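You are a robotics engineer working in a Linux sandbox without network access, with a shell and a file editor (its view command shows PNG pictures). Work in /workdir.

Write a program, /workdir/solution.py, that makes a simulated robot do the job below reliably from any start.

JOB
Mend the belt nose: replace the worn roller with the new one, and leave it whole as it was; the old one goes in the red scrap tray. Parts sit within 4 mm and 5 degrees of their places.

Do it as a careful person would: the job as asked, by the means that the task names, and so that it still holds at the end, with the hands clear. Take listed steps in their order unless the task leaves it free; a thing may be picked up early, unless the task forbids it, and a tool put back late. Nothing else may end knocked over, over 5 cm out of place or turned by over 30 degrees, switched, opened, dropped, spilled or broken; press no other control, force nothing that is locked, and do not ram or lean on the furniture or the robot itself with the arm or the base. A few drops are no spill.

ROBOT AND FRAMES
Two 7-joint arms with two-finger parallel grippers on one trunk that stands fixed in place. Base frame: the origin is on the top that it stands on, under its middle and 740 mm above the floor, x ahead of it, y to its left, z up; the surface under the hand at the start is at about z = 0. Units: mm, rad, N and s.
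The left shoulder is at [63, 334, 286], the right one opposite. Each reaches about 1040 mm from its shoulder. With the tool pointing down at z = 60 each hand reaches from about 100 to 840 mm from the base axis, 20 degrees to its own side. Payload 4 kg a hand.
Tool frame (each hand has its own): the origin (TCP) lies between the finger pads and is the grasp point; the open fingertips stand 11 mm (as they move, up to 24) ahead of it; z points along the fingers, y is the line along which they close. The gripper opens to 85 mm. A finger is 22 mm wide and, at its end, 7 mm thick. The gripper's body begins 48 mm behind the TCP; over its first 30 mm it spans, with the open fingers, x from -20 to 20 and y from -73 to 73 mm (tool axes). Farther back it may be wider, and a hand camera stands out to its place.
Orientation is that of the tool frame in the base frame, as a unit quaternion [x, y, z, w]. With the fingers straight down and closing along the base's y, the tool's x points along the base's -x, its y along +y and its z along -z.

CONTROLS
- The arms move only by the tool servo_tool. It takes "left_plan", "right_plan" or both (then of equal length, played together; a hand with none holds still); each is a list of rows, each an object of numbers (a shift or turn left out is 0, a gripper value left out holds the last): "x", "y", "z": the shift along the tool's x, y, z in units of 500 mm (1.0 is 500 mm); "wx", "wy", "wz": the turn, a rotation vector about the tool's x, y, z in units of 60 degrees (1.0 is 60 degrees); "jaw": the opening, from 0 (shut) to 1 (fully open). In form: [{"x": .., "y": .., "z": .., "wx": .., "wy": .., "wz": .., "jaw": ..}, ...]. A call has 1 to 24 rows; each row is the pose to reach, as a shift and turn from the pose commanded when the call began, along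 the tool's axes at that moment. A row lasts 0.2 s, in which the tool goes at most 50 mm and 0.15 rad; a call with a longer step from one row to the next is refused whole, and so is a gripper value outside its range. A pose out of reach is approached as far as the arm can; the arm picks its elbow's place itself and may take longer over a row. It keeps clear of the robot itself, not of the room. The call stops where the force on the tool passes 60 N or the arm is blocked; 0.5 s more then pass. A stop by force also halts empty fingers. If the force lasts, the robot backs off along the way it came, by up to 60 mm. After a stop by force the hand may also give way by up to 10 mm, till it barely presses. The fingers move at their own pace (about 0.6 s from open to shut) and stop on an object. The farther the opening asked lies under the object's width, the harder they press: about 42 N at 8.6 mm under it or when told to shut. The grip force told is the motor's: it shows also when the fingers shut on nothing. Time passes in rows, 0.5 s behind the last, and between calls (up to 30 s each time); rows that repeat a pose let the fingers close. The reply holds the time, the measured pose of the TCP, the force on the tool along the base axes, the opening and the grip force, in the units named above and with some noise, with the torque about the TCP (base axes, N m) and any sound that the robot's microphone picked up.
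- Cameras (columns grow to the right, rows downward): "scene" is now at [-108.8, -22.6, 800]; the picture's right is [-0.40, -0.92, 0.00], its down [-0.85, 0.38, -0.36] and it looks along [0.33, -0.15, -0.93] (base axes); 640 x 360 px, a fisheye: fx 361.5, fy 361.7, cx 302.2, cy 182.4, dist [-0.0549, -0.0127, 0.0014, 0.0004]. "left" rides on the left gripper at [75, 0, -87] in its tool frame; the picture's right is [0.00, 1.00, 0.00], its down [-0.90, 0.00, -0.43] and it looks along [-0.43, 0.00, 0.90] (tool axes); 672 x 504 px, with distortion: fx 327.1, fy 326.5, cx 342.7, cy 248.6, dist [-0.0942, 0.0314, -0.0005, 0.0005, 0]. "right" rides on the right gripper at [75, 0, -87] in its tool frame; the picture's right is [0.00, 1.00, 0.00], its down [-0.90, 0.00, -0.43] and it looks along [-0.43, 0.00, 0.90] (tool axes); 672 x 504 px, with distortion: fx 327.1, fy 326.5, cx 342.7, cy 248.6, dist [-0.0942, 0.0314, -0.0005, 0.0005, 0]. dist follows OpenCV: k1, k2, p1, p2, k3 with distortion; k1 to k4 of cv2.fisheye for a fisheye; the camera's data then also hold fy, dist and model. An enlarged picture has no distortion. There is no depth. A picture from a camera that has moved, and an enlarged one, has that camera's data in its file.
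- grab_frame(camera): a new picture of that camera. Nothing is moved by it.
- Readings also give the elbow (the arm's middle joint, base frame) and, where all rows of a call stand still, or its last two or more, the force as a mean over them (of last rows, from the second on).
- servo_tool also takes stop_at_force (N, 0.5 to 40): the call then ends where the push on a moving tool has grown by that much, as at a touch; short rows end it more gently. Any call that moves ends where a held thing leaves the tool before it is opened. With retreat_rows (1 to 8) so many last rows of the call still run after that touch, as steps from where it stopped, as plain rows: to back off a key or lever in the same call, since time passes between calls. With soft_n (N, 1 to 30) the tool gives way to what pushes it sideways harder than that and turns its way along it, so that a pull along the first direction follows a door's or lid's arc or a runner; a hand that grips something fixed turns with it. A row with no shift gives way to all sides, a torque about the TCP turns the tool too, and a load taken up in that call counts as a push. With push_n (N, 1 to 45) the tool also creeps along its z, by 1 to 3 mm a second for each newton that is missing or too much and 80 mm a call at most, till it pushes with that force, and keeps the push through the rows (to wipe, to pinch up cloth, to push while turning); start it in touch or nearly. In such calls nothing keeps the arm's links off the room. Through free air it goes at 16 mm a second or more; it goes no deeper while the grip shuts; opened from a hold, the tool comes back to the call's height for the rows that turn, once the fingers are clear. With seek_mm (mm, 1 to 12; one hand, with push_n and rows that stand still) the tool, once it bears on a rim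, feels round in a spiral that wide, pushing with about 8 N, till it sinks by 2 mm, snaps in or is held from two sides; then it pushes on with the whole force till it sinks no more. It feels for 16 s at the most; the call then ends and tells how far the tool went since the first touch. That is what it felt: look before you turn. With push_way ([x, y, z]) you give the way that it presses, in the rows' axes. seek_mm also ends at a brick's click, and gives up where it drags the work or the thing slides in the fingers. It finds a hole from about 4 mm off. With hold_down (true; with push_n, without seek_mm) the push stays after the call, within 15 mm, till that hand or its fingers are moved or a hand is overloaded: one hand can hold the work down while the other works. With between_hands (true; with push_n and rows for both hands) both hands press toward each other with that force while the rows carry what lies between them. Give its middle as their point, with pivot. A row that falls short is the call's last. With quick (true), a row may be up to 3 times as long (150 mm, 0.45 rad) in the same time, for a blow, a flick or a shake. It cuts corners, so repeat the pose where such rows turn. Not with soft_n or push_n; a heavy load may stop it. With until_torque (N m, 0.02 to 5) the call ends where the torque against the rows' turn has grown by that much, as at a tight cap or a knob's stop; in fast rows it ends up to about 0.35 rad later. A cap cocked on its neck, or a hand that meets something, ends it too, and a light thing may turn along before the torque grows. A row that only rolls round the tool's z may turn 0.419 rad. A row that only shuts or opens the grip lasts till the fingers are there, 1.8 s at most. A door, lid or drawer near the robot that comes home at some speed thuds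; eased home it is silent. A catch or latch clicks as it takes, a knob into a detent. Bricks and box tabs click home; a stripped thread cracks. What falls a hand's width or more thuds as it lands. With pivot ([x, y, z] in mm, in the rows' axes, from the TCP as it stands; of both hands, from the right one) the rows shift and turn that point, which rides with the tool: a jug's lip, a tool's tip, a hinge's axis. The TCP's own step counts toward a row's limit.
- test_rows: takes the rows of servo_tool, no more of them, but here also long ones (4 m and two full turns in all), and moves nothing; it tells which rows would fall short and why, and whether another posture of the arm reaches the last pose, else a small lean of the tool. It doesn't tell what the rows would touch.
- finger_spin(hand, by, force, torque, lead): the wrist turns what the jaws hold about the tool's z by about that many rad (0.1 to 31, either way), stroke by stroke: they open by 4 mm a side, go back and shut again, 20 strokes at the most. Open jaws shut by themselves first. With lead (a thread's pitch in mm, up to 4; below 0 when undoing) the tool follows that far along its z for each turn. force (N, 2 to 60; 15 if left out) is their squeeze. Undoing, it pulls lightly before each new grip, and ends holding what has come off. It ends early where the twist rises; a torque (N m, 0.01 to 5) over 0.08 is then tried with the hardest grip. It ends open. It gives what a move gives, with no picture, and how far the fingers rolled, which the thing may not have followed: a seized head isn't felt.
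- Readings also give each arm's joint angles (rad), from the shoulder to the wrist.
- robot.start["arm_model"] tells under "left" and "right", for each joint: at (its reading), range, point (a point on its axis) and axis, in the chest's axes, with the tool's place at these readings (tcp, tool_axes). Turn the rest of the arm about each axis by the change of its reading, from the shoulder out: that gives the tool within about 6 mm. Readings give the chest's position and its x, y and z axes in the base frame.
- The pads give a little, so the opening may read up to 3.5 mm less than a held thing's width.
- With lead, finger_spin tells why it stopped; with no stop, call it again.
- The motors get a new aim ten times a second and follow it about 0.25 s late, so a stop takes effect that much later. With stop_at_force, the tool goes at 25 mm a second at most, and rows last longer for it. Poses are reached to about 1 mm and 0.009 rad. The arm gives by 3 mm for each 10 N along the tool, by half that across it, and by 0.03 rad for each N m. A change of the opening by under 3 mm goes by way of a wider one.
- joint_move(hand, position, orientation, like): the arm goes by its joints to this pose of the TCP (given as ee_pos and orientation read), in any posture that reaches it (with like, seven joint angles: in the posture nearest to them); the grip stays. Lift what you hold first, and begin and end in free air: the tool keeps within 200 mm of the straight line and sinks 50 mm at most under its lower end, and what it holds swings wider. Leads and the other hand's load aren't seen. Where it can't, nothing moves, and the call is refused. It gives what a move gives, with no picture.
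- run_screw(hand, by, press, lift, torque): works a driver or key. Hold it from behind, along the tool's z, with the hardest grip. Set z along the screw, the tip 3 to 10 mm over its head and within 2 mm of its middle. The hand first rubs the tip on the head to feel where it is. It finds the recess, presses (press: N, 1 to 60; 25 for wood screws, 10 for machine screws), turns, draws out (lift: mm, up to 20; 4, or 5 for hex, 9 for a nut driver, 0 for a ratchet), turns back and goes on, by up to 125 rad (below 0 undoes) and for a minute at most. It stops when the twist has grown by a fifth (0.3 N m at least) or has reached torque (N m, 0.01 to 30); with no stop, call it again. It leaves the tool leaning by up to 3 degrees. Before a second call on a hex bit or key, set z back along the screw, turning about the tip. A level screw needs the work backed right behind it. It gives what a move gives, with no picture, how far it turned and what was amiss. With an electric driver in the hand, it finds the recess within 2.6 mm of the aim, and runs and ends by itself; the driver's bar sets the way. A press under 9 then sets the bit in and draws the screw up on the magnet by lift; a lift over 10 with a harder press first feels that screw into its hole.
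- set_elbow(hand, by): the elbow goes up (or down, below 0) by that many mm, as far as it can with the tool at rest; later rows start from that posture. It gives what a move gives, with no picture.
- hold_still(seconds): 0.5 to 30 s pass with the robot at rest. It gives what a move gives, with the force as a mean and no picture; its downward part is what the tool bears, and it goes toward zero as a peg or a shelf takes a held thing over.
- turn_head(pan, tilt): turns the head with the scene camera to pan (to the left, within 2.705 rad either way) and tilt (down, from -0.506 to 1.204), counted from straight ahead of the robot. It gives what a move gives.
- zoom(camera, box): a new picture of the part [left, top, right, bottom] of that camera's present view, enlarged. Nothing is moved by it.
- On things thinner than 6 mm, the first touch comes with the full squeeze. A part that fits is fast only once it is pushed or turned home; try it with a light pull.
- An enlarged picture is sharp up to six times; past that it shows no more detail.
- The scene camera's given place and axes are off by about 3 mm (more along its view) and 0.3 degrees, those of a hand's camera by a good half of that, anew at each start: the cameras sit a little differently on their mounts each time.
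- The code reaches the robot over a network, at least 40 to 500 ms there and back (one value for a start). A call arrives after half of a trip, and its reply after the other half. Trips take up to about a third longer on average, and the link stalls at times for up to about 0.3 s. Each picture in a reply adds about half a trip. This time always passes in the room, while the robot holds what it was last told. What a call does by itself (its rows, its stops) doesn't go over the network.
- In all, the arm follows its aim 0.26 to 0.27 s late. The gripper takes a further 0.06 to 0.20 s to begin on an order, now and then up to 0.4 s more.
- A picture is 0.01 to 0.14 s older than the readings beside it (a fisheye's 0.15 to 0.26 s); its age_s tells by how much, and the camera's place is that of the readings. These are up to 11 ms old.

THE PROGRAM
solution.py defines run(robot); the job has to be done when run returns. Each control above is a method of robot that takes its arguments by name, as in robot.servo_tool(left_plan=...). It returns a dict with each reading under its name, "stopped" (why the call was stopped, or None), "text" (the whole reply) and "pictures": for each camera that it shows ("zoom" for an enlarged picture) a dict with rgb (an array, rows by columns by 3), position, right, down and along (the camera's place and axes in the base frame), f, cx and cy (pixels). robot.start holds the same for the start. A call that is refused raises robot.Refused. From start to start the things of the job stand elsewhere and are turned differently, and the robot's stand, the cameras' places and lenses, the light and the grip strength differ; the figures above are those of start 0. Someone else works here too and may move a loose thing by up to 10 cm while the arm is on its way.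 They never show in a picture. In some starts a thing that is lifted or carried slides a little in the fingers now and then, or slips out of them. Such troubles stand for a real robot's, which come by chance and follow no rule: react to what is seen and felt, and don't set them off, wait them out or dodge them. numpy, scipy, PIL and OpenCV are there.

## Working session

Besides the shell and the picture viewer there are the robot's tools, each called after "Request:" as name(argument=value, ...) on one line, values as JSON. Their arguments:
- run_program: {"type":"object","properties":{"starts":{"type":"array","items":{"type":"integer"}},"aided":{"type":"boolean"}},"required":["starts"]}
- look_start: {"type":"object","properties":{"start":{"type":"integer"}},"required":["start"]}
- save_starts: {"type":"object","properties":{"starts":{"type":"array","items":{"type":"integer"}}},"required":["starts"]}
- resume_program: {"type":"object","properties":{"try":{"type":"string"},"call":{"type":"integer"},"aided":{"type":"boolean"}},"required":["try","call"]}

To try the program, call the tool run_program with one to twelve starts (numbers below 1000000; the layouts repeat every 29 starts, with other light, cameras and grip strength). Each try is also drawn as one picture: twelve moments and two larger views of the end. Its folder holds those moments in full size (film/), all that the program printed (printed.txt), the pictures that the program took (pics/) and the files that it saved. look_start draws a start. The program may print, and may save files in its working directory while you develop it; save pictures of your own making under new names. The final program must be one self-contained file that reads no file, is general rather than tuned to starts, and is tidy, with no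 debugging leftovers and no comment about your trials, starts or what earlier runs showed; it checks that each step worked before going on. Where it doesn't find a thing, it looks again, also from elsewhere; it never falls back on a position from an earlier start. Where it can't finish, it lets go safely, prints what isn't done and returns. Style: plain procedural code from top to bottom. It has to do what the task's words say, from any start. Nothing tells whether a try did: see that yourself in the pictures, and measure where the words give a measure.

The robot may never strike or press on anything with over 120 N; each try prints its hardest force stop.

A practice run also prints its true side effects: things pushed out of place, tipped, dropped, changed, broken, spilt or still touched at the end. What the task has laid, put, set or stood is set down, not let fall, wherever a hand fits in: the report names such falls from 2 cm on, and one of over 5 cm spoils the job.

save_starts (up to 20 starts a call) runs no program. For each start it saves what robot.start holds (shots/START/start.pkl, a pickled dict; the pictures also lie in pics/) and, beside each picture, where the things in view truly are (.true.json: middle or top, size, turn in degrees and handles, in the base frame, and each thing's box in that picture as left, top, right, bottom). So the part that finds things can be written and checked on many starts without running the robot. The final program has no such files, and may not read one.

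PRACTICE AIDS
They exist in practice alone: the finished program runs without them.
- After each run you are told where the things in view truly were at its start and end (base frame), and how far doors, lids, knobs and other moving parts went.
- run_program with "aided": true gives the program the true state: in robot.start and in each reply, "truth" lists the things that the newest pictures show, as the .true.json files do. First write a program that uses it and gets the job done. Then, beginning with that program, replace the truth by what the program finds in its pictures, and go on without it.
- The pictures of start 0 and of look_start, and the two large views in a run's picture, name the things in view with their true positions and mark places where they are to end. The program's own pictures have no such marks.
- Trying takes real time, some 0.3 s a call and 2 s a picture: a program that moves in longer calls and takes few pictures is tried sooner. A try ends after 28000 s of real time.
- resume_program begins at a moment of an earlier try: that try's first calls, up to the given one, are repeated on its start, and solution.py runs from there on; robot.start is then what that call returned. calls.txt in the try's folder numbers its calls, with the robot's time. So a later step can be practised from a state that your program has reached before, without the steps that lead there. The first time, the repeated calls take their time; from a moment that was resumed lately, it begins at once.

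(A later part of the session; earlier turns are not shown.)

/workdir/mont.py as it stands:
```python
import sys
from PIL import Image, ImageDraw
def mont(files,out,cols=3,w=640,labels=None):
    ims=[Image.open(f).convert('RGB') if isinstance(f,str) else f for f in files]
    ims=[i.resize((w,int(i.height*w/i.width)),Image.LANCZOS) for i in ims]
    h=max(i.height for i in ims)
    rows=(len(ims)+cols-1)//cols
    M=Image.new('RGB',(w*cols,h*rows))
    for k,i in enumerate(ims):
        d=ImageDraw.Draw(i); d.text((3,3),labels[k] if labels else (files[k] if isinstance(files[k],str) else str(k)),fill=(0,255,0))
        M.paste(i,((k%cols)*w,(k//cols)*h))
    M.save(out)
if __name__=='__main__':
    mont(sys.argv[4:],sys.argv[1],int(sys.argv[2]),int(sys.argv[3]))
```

Request:
run_program(starts=[406,407,408,409,410,411,412,413,414,415,416,417], aided=false)

```text
start 406: the program ran to its end; ended at 321 s after 175 calls; force stops 0; side effects: none; picture: runs/033_start406/film.png
truly, at the start (base frame, mm): new roller middle [50.0, -178.0, 18.0], turned -124.0 degrees; keeper clip middle [94.0, -214.0, 71.0], turned -45.0 degrees; keeper clip middle [281.0, -401.0, 71.0], turned -45.0 degrees; worn roller middle [187.0, -308.0, 40.0], turned -45.0 degrees; red scrap tray top [393.0, -491.0, 4.0], turned -45.0 degrees; leaflet middle [318.0, -26.0, 133.0], turned -34.0 degrees; scrap tray middle [393.0, -491.0, 15.0], turned -45.0 degrees
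truly, at the end (base frame, mm): new roller middle [187.0, -308.0, 40.0], turned 135.0 degrees; keeper clip middle [94.0, -214.0, 71.0], turned -45.0 degrees; keeper clip middle [281.0, -401.0, 71.0], turned -45.0 degrees; worn roller middle [394.0, -489.0, 22.0], turned -135.0 degrees; red scrap tray top [393.0, -491.0, 4.0], turned -45.0 degrees; leaflet middle [318.0, -26.0, 133.0], turned -34.0 degrees; scrap tray middle [393.0, -491.0, 15.0], turned -45.0 degrees
The belt nose is mended and the worn roller is in the scrap tray.

start 407: the program ran to its end; ended at 273 s after 146 calls; force stops 0; side effects: none; picture: runs/033_start407/film.png
truly, at the start (base frame, mm): new roller middle [189.0, -156.0, 18.0], turned 155.0 degrees; keeper clip middle [94.0, -214.0, 71.0], turned -45.0 degrees; keeper clip middle [281.0, -401.0, 71.0], turned -45.0 degrees; worn roller middle [187.0, -308.0, 40.0], turned -45.0 degrees; red scrap tray top [392.0, -491.0, 4.0], turned -45.0 degrees; leaflet middle [380.0, -68.0, 133.0], turned -45.0 degrees; scrap tray middle [392.0, -491.0, 15.0], turned -45.0 degrees
truly, at the end (base frame, mm): new roller middle [188.0, -308.0, 40.0], turned 135.0 degrees; keeper clip middle [94.0, -214.0, 71.0], turned -45.0 degrees; keeper clip middle [281.0, -401.0, 71.0], turned -45.0 degrees; worn roller middle [393.0, -490.0, 22.0], turned -135.0 degrees; red scrap tray top [392.0, -491.0, 4.0], turned -45.0 degrees; leaflet middle [380.0, -68.0, 133.0], turned -45.0 degrees; scrap tray middle [392.0, -491.0, 15.0], turned -45.0 degrees
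The belt nose is mended and the worn roller is in the scrap tray.

start 408: the program ran to its end; ended at 308 s after 152 calls; force stops 0; side effects: none; picture: runs/033_start408/film.png
truly, at the start (base frame, mm): new roller middle [40.0, -202.0, 18.0], turned -127.0 degrees; keeper clip middle [94.0, -214.0, 71.0], turned -45.0 degrees; keeper clip middle [281.0, -401.0, 71.0], turned -45.0 degrees; worn roller middle [187.0, -308.0, 40.0], turned -45.0 degrees; red scrap tray top [392.0, -491.0, 4.0], turned -45.0 degrees; leaflet middle [357.0, -126.0, 133.0], turned -46.0 degrees; scrap tray middle [392.0, -491.0, 15.0], turned -45.0 degrees
truly, at the end (base frame, mm): new roller middle [188.0, -307.0, 40.0], turned 135.0 degrees; keeper clip middle [94.0, -214.0, 71.0], turned -45.0 degrees; keeper clip middle [281.0, -401.0, 71.0], turned -45.0 degrees; worn roller middle [394.0, -490.0, 22.0], turned -135.0 degrees; red scrap tray top [392.0, -491.0, 4.0], turned -45.0 degrees; leaflet middle [357.0, -126.0, 133.0], turned -46.0 degrees; scrap tray middle [392.0, -491.0, 15.0], turned -45.0 degrees
The belt nose is mended and the worn roller is in the scrap tray.

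start 409: the program ran to its end; ended at 371 s after 164 calls; force stops 0; side effects: none; picture: runs/033_start409/film.png
truly, at the start (base frame, mm): new roller middle [9.0, -188.0, 18.0], turned 43.0 degrees; keeper clip middle [94.0, -214.0, 71.0], turned -45.0 degrees; keeper clip middle [281.0, -401.0, 71.0], turned -45.0 degrees; worn roller middle [187.0, -308.0, 40.0], turned -45.0 degrees; red scrap tray top [393.0, -491.0, 4.0], turned -45.0 degrees; scrap tray middle [393.0, -491.0, 15.0], turned -45.0 degrees; leaflet middle [286.0, -38.0, 133.0], turned -44.0 degrees
truly, at the end (base frame, mm): new roller middle [188.0, -308.0, 40.0], turned -45.0 degrees; keeper clip middle [94.0, -214.0, 71.0], turned -45.0 degrees; keeper clip middle [281.0, -401.0, 71.0], turned -45.0 degrees; worn roller middle [394.0, -488.0, 22.0], turned -135.0 degrees; red scrap tray top [393.0, -491.0, 4.0], turned -45.0 degrees; scrap tray middle [393.0, -491.0, 15.0], turned -45.0 degrees; leaflet middle [286.0, -38.0, 133.0], turned -44.0 degrees
The belt nose is mended and the worn roller is in the scrap tray.

start 410: the program ran to its end; ended at 293 s after 149 calls; force stops 0; side effects: none; picture: runs/033_start410/film.png
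truly, at the start (base frame, mm): new roller middle [18.0, -110.0, 30.0], turned 45.0 degrees; keeper clip middle [94.0, -214.0, 71.0], turned -45.0 degrees; keeper clip middle [281.0, -401.0, 71.0], turned -45.0 degrees; worn roller middle [187.0, -308.0, 40.0], turned -45.0 degrees; red scrap tray top [393.0, -491.0, 4.0], turned -45.0 degrees; scrap tray middle [393.0, -491.0, 15.0], turned -45.0 degrees; leaflet middle [428.0, -66.0, 133.0], turned -50.0 degrees
truly, at the end (base frame, mm): new roller middle [187.0, -306.0, 40.0], turned -45.0 degrees; keeper clip middle [94.0, -214.0, 71.0], turned -45.0 degrees; keeper clip middle [281.0, -401.0, 71.0], turned -45.0 degrees; worn roller middle [393.0, -489.0, 22.0], turned -135.0 degrees; red scrap tray top [393.0, -491.0, 4.0], turned -45.0 degrees; scrap tray middle [393.0, -491.0, 15.0], turned -45.0 degrees; leaflet middle [428.0, -66.0, 133.0], turned -50.0 degrees
The belt nose is mended and the worn roller is in the scrap tray.

start 411: the program ran to its end; ended at 349 s after 158 calls; force stops 0; side effects: none; picture: runs/033_start411/film.png
truly, at the start (base frame, mm): new roller middle [37.0, -91.0, 30.0], turned -135.0 degrees; keeper clip middle [94.0, -214.0, 71.0], turned -45.0 degrees; keeper clip middle [281.0, -401.0, 71.0], turned -45.0 degrees; worn roller middle [187.0, -308.0, 40.0], turned -45.0 degrees; red scrap tray top [393.0, -491.0, 4.0], turned -45.0 degrees; leaflet middle [460.0, -106.0, 133.0], turned -40.0 degrees; scrap tray middle [393.0, -491.0, 15.0], turned -45.0 degrees
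truly, at the end (base frame, mm): new roller middle [187.0, -308.0, 40.0], turned -45.0 degrees; keeper clip middle [94.0, -214.0, 71.0], turned -45.0 degrees; keeper clip middle [281.0, -401.0, 71.0], turned -45.0 degrees; worn roller middle [394.0, -489.0, 22.0], turned -134.0 degrees; red scrap tray top [393.0, -491.0, 4.0], turned -45.0 degrees; leaflet middle [460.0, -106.0, 133.0], turned -40.0 degrees; scrap tray middle [393.0, -491.0, 15.0], turned -45.0 degrees
The belt nose is mended and the worn roller is in the scrap tray.

start 412: the program ran to its end; ended at 311 s after 147 calls; force stops 0; side effects: none; picture: runs/033_start412/film.png
truly, at the start (base frame, mm): new roller middle [66.0, -167.0, 18.0], turned -147.0 degrees; keeper clip middle [94.0, -214.0, 71.0], turned -45.0 degrees; keeper clip middle [281.0, -401.0, 71.0], turned -45.0 degrees; worn roller middle [187.0, -308.0, 40.0], turned -45.0 degrees; red scrap tray top [392.0, -491.0, 4.0], turned -45.0 degrees; leaflet middle [428.0, -96.0, 133.0], turned -41.0 degrees; scrap tray middle [392.0, -491.0, 15.0], turned -45.0 degrees
truly, at the end (base frame, mm): new roller middle [188.0, -307.0, 40.0], turned 135.0 degrees; keeper clip middle [94.0, -214.0, 71.0], turned -45.0 degrees; keeper clip middle [281.0, -401.0, 71.0], turned -45.0 degrees; worn roller middle [393.0, -489.0, 22.0], turned -135.0 degrees; red scrap tray top [392.0, -491.0, 4.0], turned -45.0 degrees; leaflet middle [428.0, -96.0, 133.0], turned -41.0 degrees; scrap tray middle [392.0, -491.0, 15.0], turned -45.0 degrees
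The belt nose is mended and the worn roller is in the scrap tray.

start 413: the program ran to its end; ended at 351 s after 151 calls; force stops 0; side effects: none; picture: runs/033_start413/film.png
truly, at the start (base frame, mm): new roller middle [18.0, -110.0, 30.0], turned 45.0 degrees; keeper clip middle [94.0, -214.0, 71.0], turned -45.0 degrees; keeper clip middle [281.0, -401.0, 71.0], turned -45.0 degrees; worn roller middle [187.0, -308.0, 40.0], turned -45.0 degrees; red scrap tray top [393.0, -491.0, 4.0], turned -45.0 degrees; leaflet middle [435.0, -70.0, 133.0], turned -39.0 degrees; scrap tray middle [393.0, -491.0, 15.0], turned -45.0 degrees
truly, at the end (base frame, mm): new roller middle [188.0, -307.0, 40.0], turned -45.0 degrees; keeper clip middle [94.0, -214.0, 71.0], turned -45.0 degrees; keeper clip middle [281.0, -401.0, 71.0], turned -45.0 degrees; worn roller middle [393.0, -490.0, 22.0], turned -135.0 degrees; red scrap tray top [393.0, -491.0, 4.0], turned -45.0 degrees; leaflet middle [435.0, -70.0, 133.0], turned -39.0 degrees; scrap tray middle [393.0, -491.0, 15.0], turned -45.0 degrees
The belt nose is mended and the worn roller is in the scrap tray.

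start 414: the program ran to its end; ended at 296 s after 149 calls; force stops 0; side effects: none; picture: runs/033_start414/film.png
truly, at the start (base frame, mm): new roller middle [18.0, -110.0, 30.0], turned 45.0 degrees; keeper clip middle [94.0, -214.0, 71.0], turned -45.0 degrees; keeper clip middle [281.0, -401.0, 71.0], turned -45.0 degrees; worn roller middle [187.0, -308.0, 40.0], turned -45.0 degrees; red scrap tray top [392.0, -491.0, 4.0], turned -45.0 degrees; leaflet middle [367.0, -42.0, 133.0], turned -37.0 degrees; scrap tray middle [392.0, -491.0, 15.0], turned -45.0 degrees
truly, at the end (base frame, mm): new roller middle [188.0, -307.0, 40.0], turned -45.0 degrees; keeper clip middle [94.0, -214.0, 71.0], turned -45.0 degrees; keeper clip middle [281.0, -401.0, 71.0], turned -45.0 degrees; worn roller middle [394.0, -489.0, 22.0], turned -135.0 degrees; red scrap tray top [392.0, -491.0, 4.0], turned -45.0 degrees; leaflet middle [367.0, -42.0, 133.0], turned -37.0 degrees; scrap tray middle [392.0, -491.0, 15.0], turned -45.0 degrees
The belt nose is mended and the worn roller is in the scrap tray.

start 415: the program ran to its end; ended at 271 s after 146 calls; force stops 0; side effects: none; picture: runs/033_start415/film.png
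truly, at the start (base frame, mm): new roller middle [33.0, -209.0, 18.0], turned -131.0 degrees; keeper clip middle [94.0, -214.0, 71.0], turned -45.0 degrees; keeper clip middle [281.0, -401.0, 71.0], turned -45.0 degrees; worn roller middle [187.0, -308.0, 40.0], turned -45.0 degrees; red scrap tray top [393.0, -491.0, 4.0], turned -45.0 degrees; leaflet middle [470.0, -107.0, 133.0], turned -43.0 degrees; scrap tray middle [393.0, -491.0, 15.0], turned -45.0 degrees
truly, at the end (base frame, mm): new roller middle [187.0, -307.0, 40.0], turned 135.0 degrees; keeper clip middle [94.0, -214.0, 71.0], turned -45.0 degrees; keeper clip middle [281.0, -401.0, 71.0], turned -45.0 degrees; worn roller middle [394.0, -490.0, 22.0], turned -134.0 degrees; red scrap tray top [393.0, -491.0, 4.0], turned -45.0 degrees; leaflet middle [470.0, -107.0, 133.0], turned -43.0 degrees; scrap tray middle [393.0, -491.0, 15.0], turned -45.0 degrees
The belt nose is mended and the worn roller is in the scrap tray.

start 416: the program ran to its end; ended at 303 s after 149 calls; force stops 0; side effects: none; picture: runs/033_start416/film.png
truly, at the start (base frame, mm): new roller middle [18.0, -110.0, 30.0], turned 45.0 degrees; keeper clip middle [94.0, -214.0, 71.0], turned -45.0 degrees; keeper clip middle [281.0, -401.0, 71.0], turned -45.0 degrees; worn roller middle [187.0, -308.0, 40.0], turned -45.0 degrees; red scrap tray top [392.0, -491.0, 4.0], turned -45.0 degrees; leaflet middle [357.0, -55.0, 133.0], turned -38.0 degrees; scrap tray middle [392.0, -491.0, 15.0], turned -45.0 degrees
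truly, at the end (base frame, mm): new roller middle [187.0, -307.0, 40.0], turned -45.0 degrees; keeper clip middle [94.0, -214.0, 71.0], turned -45.0 degrees; keeper clip middle [281.0, -401.0, 71.0], turned -45.0 degrees; worn roller middle [393.0, -490.0, 22.0], turned -135.0 degrees; red scrap tray top [392.0, -491.0, 4.0], turned -45.0 degrees; leaflet middle [357.0, -55.0, 133.0], turned -38.0 degrees; scrap tray middle [392.0, -491.0, 15.0], turned -45.0 degrees
The belt nose is mended and the worn roller is in the scrap tray.

start 417: the program ran to its end; ended at 331 s after 165 calls; force stops 0; side effects: none; picture: runs/033_start417/film.png
truly, at the start (base frame, mm): new roller middle [385.0, 477.0, 30.0], turned -45.0 degrees; keeper clip middle [281.0, 401.0, 71.0], turned -135.0 degrees; keeper clip middle [94.0, 214.0, 71.0], turned -135.0 degrees; worn roller middle [187.0, 308.0, 40.0], turned -135.0 degrees; red scrap tray top [253.0, 225.0, 4.0], turned 133.0 degrees; leaflet middle [492.0, 141.0, 133.0], turned -123.0 degrees; scrap tray middle [253.0, 225.0, 15.0], turned 133.0 degrees
truly, at the end (base frame, mm): new roller middle [188.0, 308.0, 40.0], turned -135.0 degrees; keeper clip middle [281.0, 401.0, 71.0], turned -135.0 degrees; keeper clip middle [94.0, 214.0, 71.0], turned -135.0 degrees; worn roller middle [253.0, 225.0, 22.0], turned -136.0 degrees; red scrap tray top [253.0, 225.0, 4.0], turned 133.0 degrees; leaflet middle [492.0, 141.0, 133.0], turned -123.0 degrees; scrap tray middle [253.0, 225.0, 15.0], turned 133.0 degrees
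The belt nose is mended and the worn roller is in the scrap tray.
```

View /workdir/runs/033_start406/film.png

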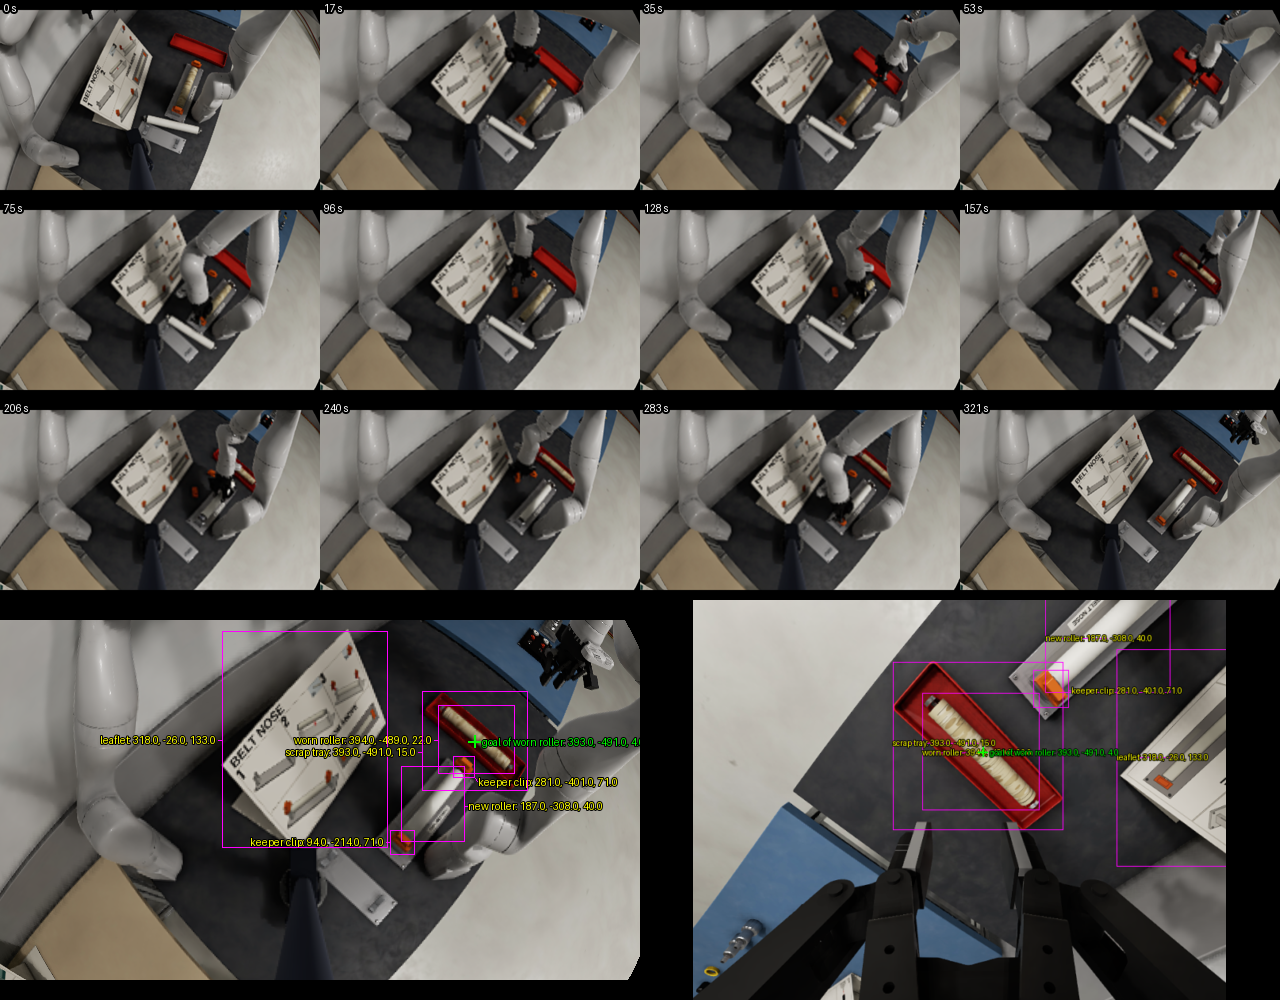

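Request:
run_program(starts=[418,419,420,421,422,423,424,425,426,427,428,429], aided=false)

```text
start 418: the program ran to its end; ended at 300 s after 149 calls; force stops 0; side effects: none; picture: runs/034_start418/film.png
truly, at the start (base frame, mm): new roller middle [18.0, -110.0, 30.0], turned 45.0 degrees; keeper clip middle [94.0, -214.0, 71.0], turned -45.0 degrees; keeper clip middle [281.0, -401.0, 71.0], turned -45.0 degrees; worn roller middle [187.0, -308.0, 40.0], turned -45.0 degrees; red scrap tray top [392.0, -491.0, 4.0], turned -45.0 degrees; leaflet middle [488.0, -110.0, 133.0], turned -42.0 degrees; scrap tray middle [392.0, -491.0, 15.0], turned -45.0 degrees
truly, at the end (base frame, mm): new roller middle [188.0, -307.0, 40.0], turned -45.0 degrees; keeper clip middle [94.0, -214.0, 71.0], turned -46.0 degrees; keeper clip middle [281.0, -401.0, 71.0], turned -45.0 degrees; worn roller middle [393.0, -490.0, 22.0], turned -135.0 degrees; red scrap tray top [392.0, -491.0, 4.0], turned -45.0 degrees; leaflet middle [488.0, -110.0, 133.0], turned -42.0 degrees; scrap tray middle [392.0, -491.0, 15.0], turned -45.0 degrees
The belt nose is mended and the worn roller is in the scrap tray.

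start 419: the program ran to its end; ended at 322 s after 159 calls; force stops 0; side effects: none; picture: runs/034_start419/film.png
truly, at the start (base frame, mm): new roller middle [18.0, -110.0, 30.0], turned 45.0 degrees; keeper clip middle [94.0, -214.0, 71.0], turned -45.0 degrees; keeper clip middle [281.0, -401.0, 71.0], turned -45.0 degrees; worn roller middle [187.0, -308.0, 40.0], turned -45.0 degrees; red scrap tray top [392.0, -491.0, 4.0], turned -45.0 degrees; leaflet middle [477.0, -112.0, 133.0], turned -39.0 degrees; scrap tray middle [392.0, -491.0, 15.0], turned -45.0 degrees
truly, at the end (base frame, mm): new roller middle [188.0, -308.0, 40.0], turned -45.0 degrees; keeper clip middle [94.0, -214.0, 71.0], turned -45.0 degrees; keeper clip middle [281.0, -401.0, 71.0], turned -45.0 degrees; worn roller middle [394.0, -491.0, 22.0], turned -134.0 degrees; red scrap tray top [392.0, -491.0, 4.0], turned -45.0 degrees; leaflet middle [477.0, -112.0, 133.0], turned -39.0 degrees; scrap tray middle [392.0, -491.0, 15.0], turned -45.0 degrees
The belt nose is mended and the worn roller is in the scrap tray.

start 420: the program ran to its end; ended at 335 s after 149 calls; force stops 0; side effects: none; picture: runs/034_start420/film.png
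truly, at the start (base frame, mm): new roller middle [18.0, -110.0, 30.0], turned 45.0 degrees; keeper clip middle [94.0, -214.0, 71.0], turned -45.0 degrees; keeper clip middle [281.0, -401.0, 71.0], turned -45.0 degrees; worn roller middle [187.0, -308.0, 40.0], turned -45.0 degrees; red scrap tray top [393.0, -491.0, 4.0], turned -45.0 degrees; leaflet middle [388.0, -52.0, 133.0], turned -35.0 degrees; scrap tray middle [393.0, -491.0, 15.0], turned -45.0 degrees
truly, at the end (base frame, mm): new roller middle [188.0, -308.0, 40.0], turned -45.0 degrees; keeper clip middle [94.0, -214.0, 71.0], turned -45.0 degrees; keeper clip middle [281.0, -401.0, 71.0], turned -45.0 degrees; worn roller middle [392.0, -491.0, 22.0], turned -135.0 degrees; red scrap tray top [393.0, -491.0, 4.0], turned -45.0 degrees; leaflet middle [388.0, -52.0, 133.0], turned -35.0 degrees; scrap tray middle [393.0, -491.0, 15.0], turned -45.0 degrees
The belt nose is mended and the worn roller is in the scrap tray.

start 421: the program ran to its end; ended at 326 s after 148 calls; force stops 0; side effects: none; picture: runs/034_start421/film.png
truly, at the start (base frame, mm): new roller middle [197.0, -214.0, 18.0], turned 134.0 degrees; keeper clip middle [94.0, -214.0, 71.0], turned -45.0 degrees; keeper clip middle [281.0, -401.0, 71.0], turned -45.0 degrees; worn roller middle [187.0, -308.0, 40.0], turned -45.0 degrees; red scrap tray top [392.0, -491.0, 4.0], turned -45.0 degrees; leaflet middle [387.0, -81.0, 133.0], turned -49.0 degrees; scrap tray middle [392.0, -491.0, 15.0], turned -45.0 degrees
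truly, at the end (base frame, mm): new roller middle [187.0, -308.0, 40.0], turned 135.0 degrees; keeper clip middle [94.0, -214.0, 71.0], turned -45.0 degrees; keeper clip middle [281.0, -401.0, 71.0], turned -45.0 degrees; worn roller middle [396.0, -491.0, 22.0], turned -135.0 degrees; red scrap tray top [392.0, -491.0, 4.0], turned -45.0 degrees; leaflet middle [387.0, -81.0, 133.0], turned -49.0 degrees; scrap tray middle [392.0, -491.0, 15.0], turned -45.0 degrees
The belt nose is mended and the worn roller is in the scrap tray.

start 422: the program ran to its end; ended at 390 s after 178 calls; force stops 0; side effects: none; picture: runs/034_start422/film.png
truly, at the start (base frame, mm): new roller middle [18.0, -110.0, 30.0], turned 45.0 degrees; keeper clip middle [94.0, -214.0, 71.0], turned -45.0 degrees; keeper clip middle [281.0, -401.0, 71.0], turned -45.0 degrees; worn roller middle [187.0, -308.0, 40.0], turned -45.0 degrees; red scrap tray top [393.0, -491.0, 4.0], turned -45.0 degrees; scrap tray middle [393.0, -491.0, 15.0], turned -45.0 degrees; leaflet middle [361.0, -36.0, 133.0], turned -37.0 degrees
truly, at the end (base frame, mm): new roller middle [187.0, -307.0, 40.0], turned -45.0 degrees; keeper clip middle [94.0, -214.0, 71.0], turned -45.0 degrees; keeper clip middle [281.0, -401.0, 71.0], turned -45.0 degrees; worn roller middle [394.0, -490.0, 22.0], turned -135.0 degrees; red scrap tray top [393.0, -491.0, 4.0], turned -45.0 degrees; scrap tray middle [393.0, -491.0, 15.0], turned -45.0 degrees; leaflet middle [361.0, -36.0, 133.0], turned -37.0 degrees
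The belt nose is mended and the worn roller is in the scrap tray.

start 423: the program ran to its end; ended at 301 s after 151 calls; force stops 0; side effects: none; picture: runs/034_start423/film.png
truly, at the start (base frame, mm): new roller middle [18.0, -110.0, 30.0], turned 45.0 degrees; keeper clip middle [94.0, -214.0, 71.0], turned -45.0 degrees; keeper clip middle [281.0, -401.0, 71.0], turned -45.0 degrees; worn roller middle [187.0, -308.0, 40.0], turned -45.0 degrees; red scrap tray top [392.0, -491.0, 4.0], turned -45.0 degrees; leaflet middle [503.0, -158.0, 133.0], turned -49.0 degrees; scrap tray middle [392.0, -491.0, 15.0], turned -45.0 degrees
truly, at the end (base frame, mm): new roller middle [188.0, -309.0, 40.0], turned -45.0 degrees; keeper clip middle [94.0, -214.0, 71.0], turned -45.0 degrees; keeper clip middle [281.0, -401.0, 71.0], turned -45.0 degrees; worn roller middle [393.0, -489.0, 22.0], turned -135.0 degrees; red scrap tray top [392.0, -491.0, 4.0], turned -45.0 degrees; leaflet middle [503.0, -158.0, 133.0], turned -49.0 degrees; scrap tray middle [392.0, -491.0, 15.0], turned -45.0 degrees
The belt nose is mended and the worn roller is in the scrap tray.

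start 424: the program ran to its end; ended at 351 s after 149 calls; force stops 0; side effects: none; picture: runs/034_start424/film.png
truly, at the start (base frame, mm): new roller middle [18.0, -110.0, 30.0], turned 45.0 degrees; keeper clip middle [94.0, -214.0, 71.0], turned -45.0 degrees; keeper clip middle [281.0, -401.0, 71.0], turned -45.0 degrees; worn roller middle [187.0, -308.0, 40.0], turned -45.0 degrees; red scrap tray top [393.0, -491.0, 4.0], turned -45.0 degrees; leaflet middle [459.0, -105.0, 133.0], turned -45.0 degrees; scrap tray middle [393.0, -491.0, 15.0], turned -45.0 degrees
truly, at the end (base frame, mm): new roller middle [188.0, -307.0, 40.0], turned -45.0 degrees; keeper clip middle [94.0, -214.0, 71.0], turned -45.0 degrees; keeper clip middle [281.0, -401.0, 71.0], turned -45.0 degrees; worn roller middle [394.0, -490.0, 22.0], turned -134.0 degrees; red scrap tray top [393.0, -491.0, 4.0], turned -45.0 degrees; leaflet middle [459.0, -105.0, 133.0], turned -45.0 degrees; scrap tray middle [393.0, -491.0, 15.0], turned -45.0 degrees
The belt nose is mended and the worn roller is in the scrap tray.

start 425: the program ran to its end; ended at 300 s after 146 calls; force stops 0; side effects: none; picture: runs/034_start425/film.png
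truly, at the start (base frame, mm): new roller middle [284.0, -169.0, 18.0], turned 138.0 degrees; keeper clip middle [94.0, -214.0, 71.0], turned -45.0 degrees; keeper clip middle [281.0, -401.0, 71.0], turned -45.0 degrees; worn roller middle [187.0, -308.0, 40.0], turned -45.0 degrees; red scrap tray top [393.0, -491.0, 4.0], turned -45.0 degrees; scrap tray middle [393.0, -491.0, 15.0], turned -45.0 degrees; leaflet middle [494.0, -172.0, 133.0], turned -48.0 degrees
truly, at the end (base frame, mm): new roller middle [188.0, -307.0, 40.0], turned 135.0 degrees; keeper clip middle [94.0, -214.0, 71.0], turned -45.0 degrees; keeper clip middle [281.0, -401.0, 71.0], turned -45.0 degrees; worn roller middle [395.0, -491.0, 22.0], turned -135.0 degrees; red scrap tray top [393.0, -491.0, 4.0], turned -45.0 degrees; scrap tray middle [393.0, -491.0, 15.0], turned -45.0 degrees; leaflet middle [494.0, -172.0, 133.0], turned -48.0 degrees
The belt nose is mended and the worn roller is in the scrap tray.

start 426: the program ran to its end; ended at 34 s after 15 calls; force stops 0; side effects: none; picture: runs/034_start426/film.png
truly, at the start (base frame, mm): new roller middle [18.0, -110.0, 30.0], turned 45.0 degrees; keeper clip middle [94.0, -214.0, 71.0], turned -45.0 degrees; keeper clip middle [281.0, -401.0, 71.0], turned -45.0 degrees; worn roller middle [187.0, -308.0, 40.0], turned -45.0 degrees; red scrap tray top [393.0, -491.0, 4.0], turned -45.0 degrees; leaflet middle [520.0, -149.0, 133.0], turned -49.0 degrees; scrap tray middle [393.0, -491.0, 15.0], turned -45.0 degrees
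truly, at the end (base frame, mm): new roller middle [18.0, -110.0, 30.0], turned 45.0 degrees; keeper clip middle [94.0, -214.0, 71.0], turned -45.0 degrees; keeper clip middle [281.0, -401.0, 71.0], turned -45.0 degrees; worn roller middle [187.0, -308.0, 40.0], turned -45.0 degrees; red scrap tray top [393.0, -491.0, 4.0], turned -45.0 degrees; leaflet middle [520.0, -149.0, 133.0], turned -49.0 degrees; scrap tray middle [393.0, -491.0, 15.0], turned -45.0 degrees
Stopped: the near clip can't be seen on its post. Not done: take the clips off; put the worn roller in the tray; fit the new roller; put the clips back on.

start 427: the program ran to its end; ended at 298 s after 160 calls; force stops 0; side effects: none; picture: runs/034_start427/film.png
truly, at the start (base frame, mm): new roller middle [62.0, -158.0, 18.0], turned 54.0 degrees; keeper clip middle [94.0, -214.0, 71.0], turned -45.0 degrees; keeper clip middle [281.0, -401.0, 71.0], turned -45.0 degrees; worn roller middle [187.0, -308.0, 40.0], turned -45.0 degrees; red scrap tray top [393.0, -491.0, 4.0], turned -45.0 degrees; leaflet middle [411.0, -80.0, 133.0], turned -38.0 degrees; scrap tray middle [393.0, -491.0, 15.0], turned -45.0 degrees
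truly, at the end (base frame, mm): new roller middle [187.0, -307.0, 40.0], turned -45.0 degrees; keeper clip middle [94.0, -214.0, 71.0], turned -45.0 degrees; keeper clip middle [281.0, -401.0, 71.0], turned -45.0 degrees; worn roller middle [392.0, -490.0, 22.0], turned -135.0 degrees; red scrap tray top [393.0, -491.0, 4.0], turned -45.0 degrees; leaflet middle [411.0, -80.0, 133.0], turned -38.0 degrees; scrap tray middle [393.0, -491.0, 15.0], turned -45.0 degrees
The belt nose is mended and the worn roller is in the scrap tray.

start 428: the program ran to its end; ended at 318 s after 146 calls; force stops 0; side effects: none; picture: runs/034_start428/film.png
truly, at the start (base frame, mm): new roller middle [22.0, -225.0, 18.0], turned 46.0 degrees; keeper clip middle [94.0, -214.0, 71.0], turned -45.0 degrees; keeper clip middle [281.0, -401.0, 71.0], turned -45.0 degrees; worn roller middle [187.0, -308.0, 40.0], turned -45.0 degrees; red scrap tray top [393.0, -491.0, 4.0], turned -45.0 degrees; leaflet middle [429.0, -48.0, 133.0], turned -53.0 degrees; scrap tray middle [393.0, -491.0, 15.0], turned -45.0 degrees
truly, at the end (base frame, mm): new roller middle [188.0, -307.0, 40.0], turned -45.0 degrees; keeper clip middle [94.0, -214.0, 71.0], turned -45.0 degrees; keeper clip middle [281.0, -401.0, 71.0], turned -45.0 degrees; worn roller middle [394.0, -490.0, 22.0], turned -135.0 degrees; red scrap tray top [393.0, -491.0, 4.0], turned -45.0 degrees; leaflet middle [429.0, -48.0, 133.0], turned -53.0 degrees; scrap tray middle [393.0, -491.0, 15.0], turned -45.0 degrees
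The belt nose is mended and the worn roller is in the scrap tray.

start 429: the program ran to its end; ended at 349 s after 149 calls; force stops 0; side effects: none; picture: runs/034_start429/film.png
truly, at the start (base frame, mm): new roller middle [18.0, -110.0, 30.0], turned 45.0 degrees; keeper clip middle [94.0, -214.0, 71.0], turned -45.0 degrees; keeper clip middle [281.0, -401.0, 71.0], turned -45.0 degrees; worn roller middle [187.0, -308.0, 40.0], turned -45.0 degrees; red scrap tray top [393.0, -491.0, 4.0], turned -45.0 degrees; leaflet middle [482.0, -87.0, 133.0], turned -39.0 degrees; scrap tray middle [393.0, -491.0, 15.0], turned -45.0 degrees
truly, at the end (base frame, mm): new roller middle [189.0, -308.0, 40.0], turned -45.0 degrees; keeper clip middle [94.0, -214.0, 71.0], turned -45.0 degrees; keeper clip middle [281.0, -401.0, 71.0], turned -45.0 degrees; worn roller middle [394.0, -492.0, 22.0], turned -134.0 degrees; red scrap tray top [393.0, -491.0, 4.0], turned -45.0 degrees; leaflet middle [482.0, -87.0, 133.0], turned -39.0 degrees; scrap tray middle [393.0, -491.0, 15.0], turned -45.0 degrees
The belt nose is mended and the worn roller is in the scrap tray.
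```

```bash
cd /workdir && cp solution.py bak/final_034.py && cp -r dev bak/dev_034 && cut -c1-260 runs/034_start426/calls.txt; ls runs/034_start426 runs/034_start426/pics; cat dev/off.py dev/offj.py dev/tsurvey.py dev/show.py dev/dbg.py
```

```text
1 2.0 s turn_head
2 2.3 s grab_frame
3 3.2 s zoom
4 3.8 s zoom
5 6.6 s zoom
6 7.1 s grab_frame
7 8.1 s zoom
8 8.6 s grab_frame
9 12.9 s test_rows
10 18.5 s servo_tool
11 22.6 s servo_tool
12 22.9 s zoom
13 23.8 s test_rows
14 29.4 s servo_tool
15 33.5 s servo_tool
runs/034_start426:
calls.txt
film
film.png
pics
printed.txt
solution.py

runs/034_start426/pics:
000_left.json
000_left.png
000_right.json
000_right.png
000_scene.json
000_scene.png
002_scene.json
002_scene.png
003_zoom.json
003_zoom.png
004_zoom.json
004_zoom.png
005_zoom.json
005_zoom.png
006_right.json
006_right.png
007_zoom.json
007_zoom.png
009_right.json
009_right.png
014_zoom.json
014_zoom.png
import sys,glob,time; sys.path.insert(0,'/workdir'); sys.path.insert(0,'/workdir/dev')
from pic import load, Image, json; from mont import mont
exec(open('/workdir/dev/a_head.py').read()+open('/workdir/dev/b_plan.py').read()+open('/workdir/dev/d_see.py').read())
np.set_printoptions(precision=1,suppress=True,linewidth=190)
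job.cast={}; job.mounts={c:np.eye(4) for c in('scene','left','right')}
def dbg(*a): pass
def keep(*a,**k): pass
job.held=None
RB=[np.array([[0,0,-5000,1.]])]
def robot_balls(): return RB[0]
CAM=shift(75,0,-87); CAM[:3,:3]=np.array([[0,1,0],[-.902,0,-.431],[-.431,0,.902]]).T
def hview(f,w):
    v=develop(f.split('_')[-1].split('.')[0],load(f)); T=v.pose@np.linalg.inv(CAM); b=hand_balls(w); v.robot=np.column_stack([apply(T,b[:,:3]),b[:,3]]); v.tool=T; return v
def draw(v,shape,poses,sc=2,crop=None):
    im=cv2.resize(v.lens['rgb'],None,fx=sc,fy=sc,interpolation=cv2.INTER_CUBIC)
    for pose,col in zip(poses,((0,255,0),(0,128,255),(255,0,255))):
        _,s,o=outline(v,shape,np.linalg.inv(eye(v))@pose)
        for a,b in zip(s,o): cv2.circle(im,tuple(np.int32((a+.5)*sc*16-8)),16,col,-1,cv2.LINE_AA,4)
    im=Image.fromarray(im)
    if crop:
        c=(project(v,poses[0][:3,3]+[0,0,10])*sc).astype(int); im=im.crop((c[0]-crop*sc,c[1]-crop*sc,c[0]+crop*sc,c[1]+crop*sc))
    return im
import pickle
def looks(run,pat='*'):
    for f in sorted(glob.glob(f'/workdir/runs/{run}/look{pat}.pkl')):
        d=pickle.load(open(f,'rb')); vs=[]
        for s in d['views']:
            rgb=cv2.imdecode(s['lens']['rgb'],1); p={**s['lens'],'rgb':rgb if run.startswith('011') else rgb[...,::-1].copy()}; job.cast[s['camera']]=s['cast']; RB[0]=s['robot']; vs.append(develop(s['camera'],p))
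        job.mounts=d['mounts']; job.places=d.get('places',{}); d['views']=vs; d['file']=f.split('runs/')[1]; yield SimpleNamespace(**d)
def tpose(L,name,near):
    ts=[t for t in L.truth if t['name']==('keeper clip' if 'clip' in name else name)]
    t=min(ts,key=lambda t:np.linalg.norm(near[:3,3]-t['centre'])); c=t['centre']
    if 'clip' in name: return placed(*c[:2],c[2]-17,yaw_of(near)+wrap(np.radians(t['yaw']+90)-yaw_of(near),np.pi))
    return placed(*c,yaw_of(near)+wrap(np.radians(t['yaw'])-yaw_of(near),np.pi))
def err(T,m):
    e=np.linalg.inv(T)@m; return np.append(e[:3,3],np.degrees(Rotation.from_matrix(e[:3,:3]).as_rotvec()))
exec(open('/workdir/dev/off.py').read())
src=open('/workdir/dev/dbg.py').read(); exec(src[src.index('def true_pose'):src.index('def keep')]); exec(src[src.index('def six'):src.index('def dbg')])
exec(open('/workdir/dev/e_grip.py').read()); exec(open('/workdir/dev/f_job.py').read())
K={}
def keep(*a,**k): K.update(k)
def tilt(p): return np.degrees(np.arccos(np.clip(p[2,2],-1,1))).round()
exec(open('/workdir/dev/off.py').read())
ims=[];bs=[]
for f in sys.argv[1:]:
    p=load(f); v=develop('scene',p); tr=json.load(open(f.split('/pics')[0]+'/truth.json'))
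    im=cv2.resize(p['rgb'],None,fx=2,fy=2,interpolation=cv2.INTER_CUBIC); out=f[5:16]; t0=time.time(); P={}
    for name,fn,per,half,z in (('worn roller',like_nose,np.pi,(158,46),6),('scrap tray',like_tray,np.pi,TRAY,30),('new roller',like_new_roller,np.pi,(118,18),24),('leaflet',like_leaflet,2*np.pi,LEAFLET[:2],0),('cradle',like_cradle,np.pi,CRADLE,6)):
        if name=='cradle':
            paint_over(v,'bare',.5,apply(P['worn roller'],block(158,46,0,20))); paint_over(v,'bare',.5,apply(P['scrap tray'],TRAY_SHAPE[1][0])); paint_over(v,'bare',.5,apply(P['new roller']@shift(z=24),drum(-TIP,TIP,20)))
            pose,s=scan(v,fn,P['new roller'][:2,3],250)
        else: pose,s=scan(v,fn,period=per)
        P[name]=pose
        c=project(v,apply(pose,[(a*half[0],b*half[1],z) for a,b in((1,1),(1,-1),(-1,-1),(-1,1))]))
        cv2.polylines(im,[np.int32(c*2)],True,(0,255,0),1)
        t=[t for t in tr if t['name']==name]
        out+=f' |{name[:4]} {s:.2f} '+(f"{pose[:2,3]-t[0]['centre'][:2]} {wrap(np.degrees(yaw_of(pose))-t[0]['yaw'],90):.0f}" if t else f'{pose[:2,3]} {np.degrees(yaw_of(pose)):.0f}')
    print(out,round(time.time()-t0,1)); ims.append(Image.fromarray(im)); bs.append(Image.fromarray(np.uint8(v.layers['bare']*255)).convert('RGB'))
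mont(ims,'/tmp/m1.png',3,640); mont(bs,'/tmp/m2.png',4,400)
exec(open('/workdir/dev/off.py').read())
# show.py RUN n1,n2,.. [layer] 
ims=[];lab=[]
for spec in sys.argv[1].split('+'):
  run,ns=spec.split(':')
  for n in ns.split(','):
    for L in looks(run+'*',f'{int(n):02d}_*'):
        for v in L.views:
            S=SHAPES.get(getattr(L,'name',''))
            ims.append(draw(v,S,[L.pose],1) if S else Image.fromarray(v.lens['rgb'])); lab.append(n+L.tag)
            for lay in sys.argv[2:]:
                ims.append(Image.fromarray(np.uint8(v.layers[getattr(S,lay,lay)].clip(0,1)*255)).convert('RGB')); lab.append(lay)
mont(ims,'/tmp/m1.png',4,int(__import__("os").environ.get("W",420)),lab)
import pickle
np.set_printoptions(precision=1, suppress=True, linewidth=170)
DBG = SimpleNamespace(n=0, last={}, truth=[])
def six(e): return np.append(e[:3, 3], np.degrees(Rotation.from_matrix(e[:3, :3]).as_rotvec()))
def dbg(*a):
    with open('log.txt', 'a') as f: print("  #", *a, file=f)
def changes():
    out = []
    for t in DBG.last.pop('fresh', []):
        if 'centre' not in t: continue
        c = np.array(t['centre']); loc = apply(np.linalg.inv(tool()), c) if job.hand else c
        if job.held and np.linalg.norm(loc) < 60 and t['name'][-4:] == job.held[-4:]:
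            if np.linalg.norm(loc - DBG.last.get('loc', 0)) > 1.6 or abs(t['tilt'] - DBG.last.get('tilt', 0)) > 3:
                out.append(f"[{t['name'][:4]} in hand {loc} tilt {t['tilt']}]"); DBG.last['loc'], DBG.last['tilt'] = loc, t['tilt']
        elif not any(n == t['name'] and np.linalg.norm(c - p) < 2.5 for n, p in DBG.last.get('seen', [])):
            out.append(f"[{t['name'][:4]} {c} {t['yaw']} {t['tilt']}]"); DBG.last.setdefault('seen', []).append((t['name'], c))
    return ' '.join(out)
def log(goal, options):
    r, h = job.reading, job.hand
    d, a = gap(tool(), goal)
    stop = r['stopped'] or ''
    if 'changed by as much' in stop: stop = 'TOUCH'
    with open('log.txt', 'a') as f:
        print(f"t={r['time']}", np.array(r[h + '_ee_pos']), f"e={d:.1f}/{a:.3f}", 'F', np.array(r[h + '_force']), 'w', r[h + '_gripper_width'], r[h + '_grip_force'],
          options or '', [l for l in r['text'].split('\n') if l.startswith('heard')] or '', stop, changes(), file=f)
def true_pose(truth, name, near):
    ts = [t for t in truth if t['name'] == {'tray': 'scrap tray'}.get(name, 'keeper clip' if 'clip' in name else name)]
    if not ts: return None
    t = min(ts, key=lambda t: np.linalg.norm(near[:3, 3] - t['centre'])); c = t['centre']
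    yaw = yaw_of(near) + wrap(np.radians(t['yaw'] + (0 if 'roller' in name else 90)) - yaw_of(near), np.pi)
    return placed(*c[:2], c[2] - (17 if 'clip' in name else 15 if name == 'tray' else 0), yaw)
def keep(tag, views, **more):
    DBG.n += 1
    small = lambda v: dict(camera=v.camera, lens={**v.lens, 'rgb': cv2.imencode('.jpg', v.lens['rgb'][..., ::-1], [1, 98, cv2.IMWRITE_JPEG_SAMPLING_FACTOR, 0x111111])[1]}, robot=v.robot, cast=job.cast[v.camera])
    pickle.dump(dict(tag=tag, views=[small(v) for v in views if v], truth=DBG.truth, tool=tool() if job.hand else None, time=job.reading['time'], held=job.held,
                     places=job.places, mounts=dict(job.mounts), **more), open(f'look{DBG.n:02d}_{tag.replace(" ", "_")}.pkl', 'wb'))
    if 'pose' in more:
        T = true_pose(DBG.truth, more['name'], more['pose'])
        e = '' if T is None else f"ERR {six(np.linalg.inv(T) @ more['pose'])[[0, 1, 2, 5]]}"
        dbg(DBG.n, tag, '+' if more['taken'] else '-', 'held' if job.held == more['name'] else '', ''.join(v.camera[0] for v in views), 'd', six(np.linalg.inv(more['guess']) @ more['pose']), 'sup', (more['support'][:3] * 100).astype(int), 'fill', round(more['fill'], 2), e, changes())
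def track(reply):
    DBG.last['fresh'] = reply.get('truth', [])
    for t in reply.get('truth', []):
        if 'centre' not in t: continue
        same = [o for o in DBG.truth if o['name'] == t['name']]
        if len(same) >= (2 if t['name'] == 'keeper clip' else 1):
            DBG.truth.remove(min(same, key=lambda o: np.linalg.norm(np.array(o['centre']) - t['centre'])))
        elif same and np.linalg.norm(np.array(same[0]['centre']) - t['centre']) < 5: DBG.truth.remove(same[0])
        DBG.truth.append(t)
```

View /workdir/runs/034_start426/film.png

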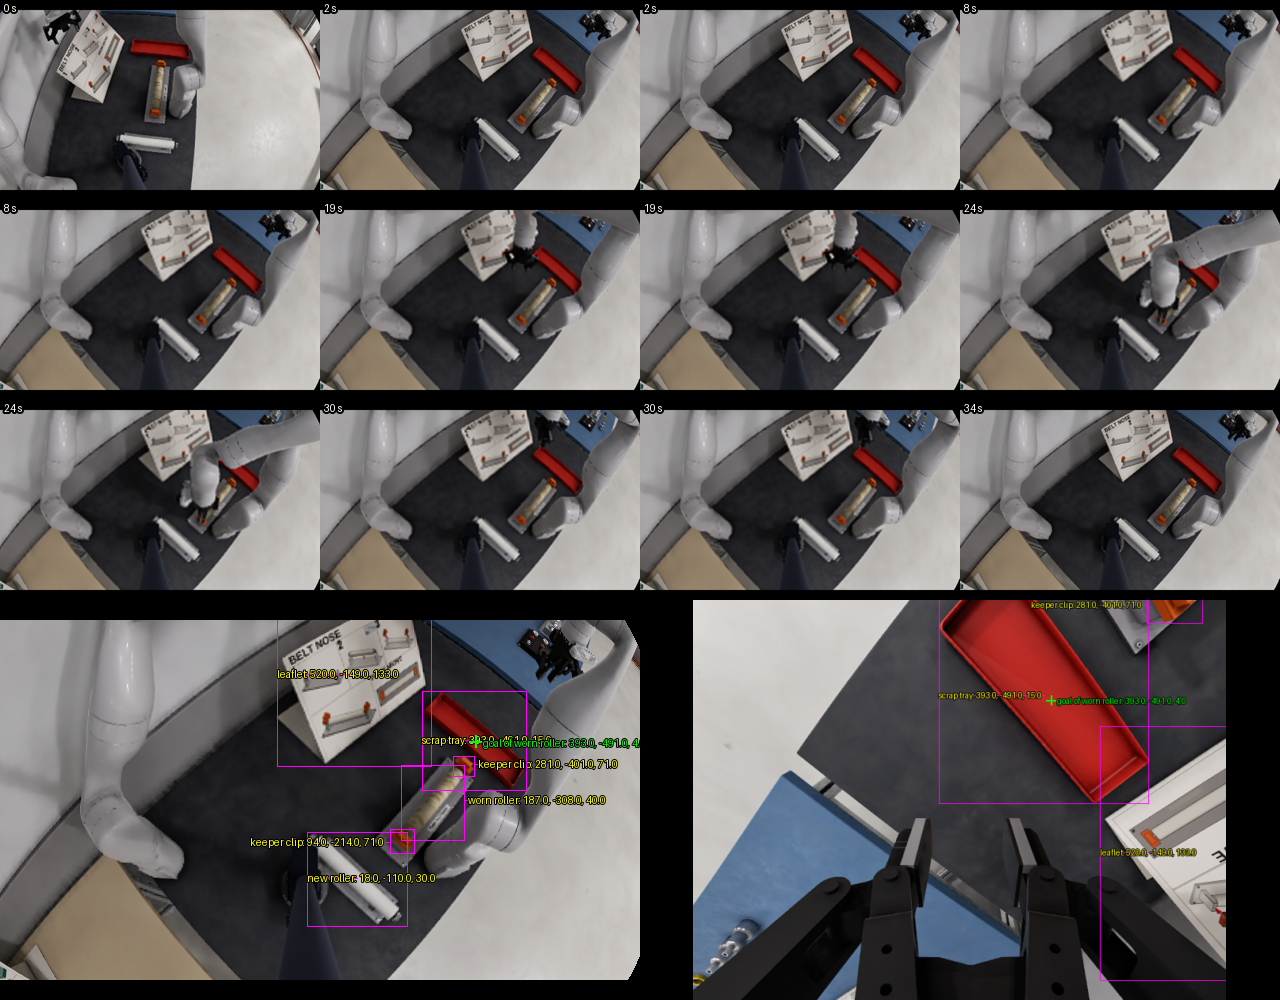

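```bash
cd /workdir && cat dev/pic.py && python3 - <<'E'
import sys; sys.path.insert(0,'/workdir'); sys.path.insert(0,'/workdir/dev')
from PIL import Image
from mont import mont
fs=['003_zoom','004_zoom','014_zoom']
mont([Image.open(f'runs/034_start426/pics/{f}.png').convert('RGB') for f in fs],'/tmp/m1.png',3,480,fs)
E
cat runs/034_start426/pics/014_zoom.json
```

```text
import json,sys,numpy as np,cv2
from PIL import Image
def load(f):
    f=f[:-4] if f.endswith('.png') else f
    d=json.load(open(f+'.json')); d={k:(np.array(v,float) if k in('position','right','down','along') else v) for k,v in d.items()}
    d['rgb']=np.array(Image.open(f+'.png').convert('RGB')); return d
def ray(pic,uv):
    uv=np.array(uv,float).reshape(-1,1,2)
    K=np.array([[pic['f'],0,pic['cx']],[0,pic.get('fy',pic['f']),pic['cy']],[0,0,1.]]); d=np.array(pic.get('dist',[0]*5),float)
    n=(cv2.fisheye.undistortPoints(uv,K,d) if pic.get('model')=='fisheye' else cv2.undistortPoints(uv,K,d))[:,0]
    return n[:,:1]*pic['right']+n[:,1:]*pic['down']+pic['along']
def onz(pic,uv,z):
    r=ray(pic,uv); return pic['position']+r*((z-pic['position'][2])/r[:,2])[:,None]
def tri(obs):
    A=np.zeros((3,3));b=np.zeros(3)
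    for pic,uv in obs:
        r=ray(pic,uv)[0]; r/=np.linalg.norm(r); M=np.eye(3)-np.outer(r,r); A+=M; b+=M@pic['position']
    return np.linalg.solve(A,b)
def nose(P,c=(187.3,-307.6)):
    P=np.atleast_2d(P)-[c[0],c[1],0]; s=.5**.5
    return np.column_stack([s*(P[:,0]-P[:,1]),s*(P[:,0]+P[:,1]),P[:,2]])
{"position": [127.3, -111.0, 208.2], "right": [0.9654, -0.2608, -0.0036], "down": [-0.1979, -0.7413, 0.6414], "along": [-0.1699, -0.6185, -0.7672], "f": 1127.8, "cx": 336.8, "cy": 298.6, "age_s": 0.022}
```

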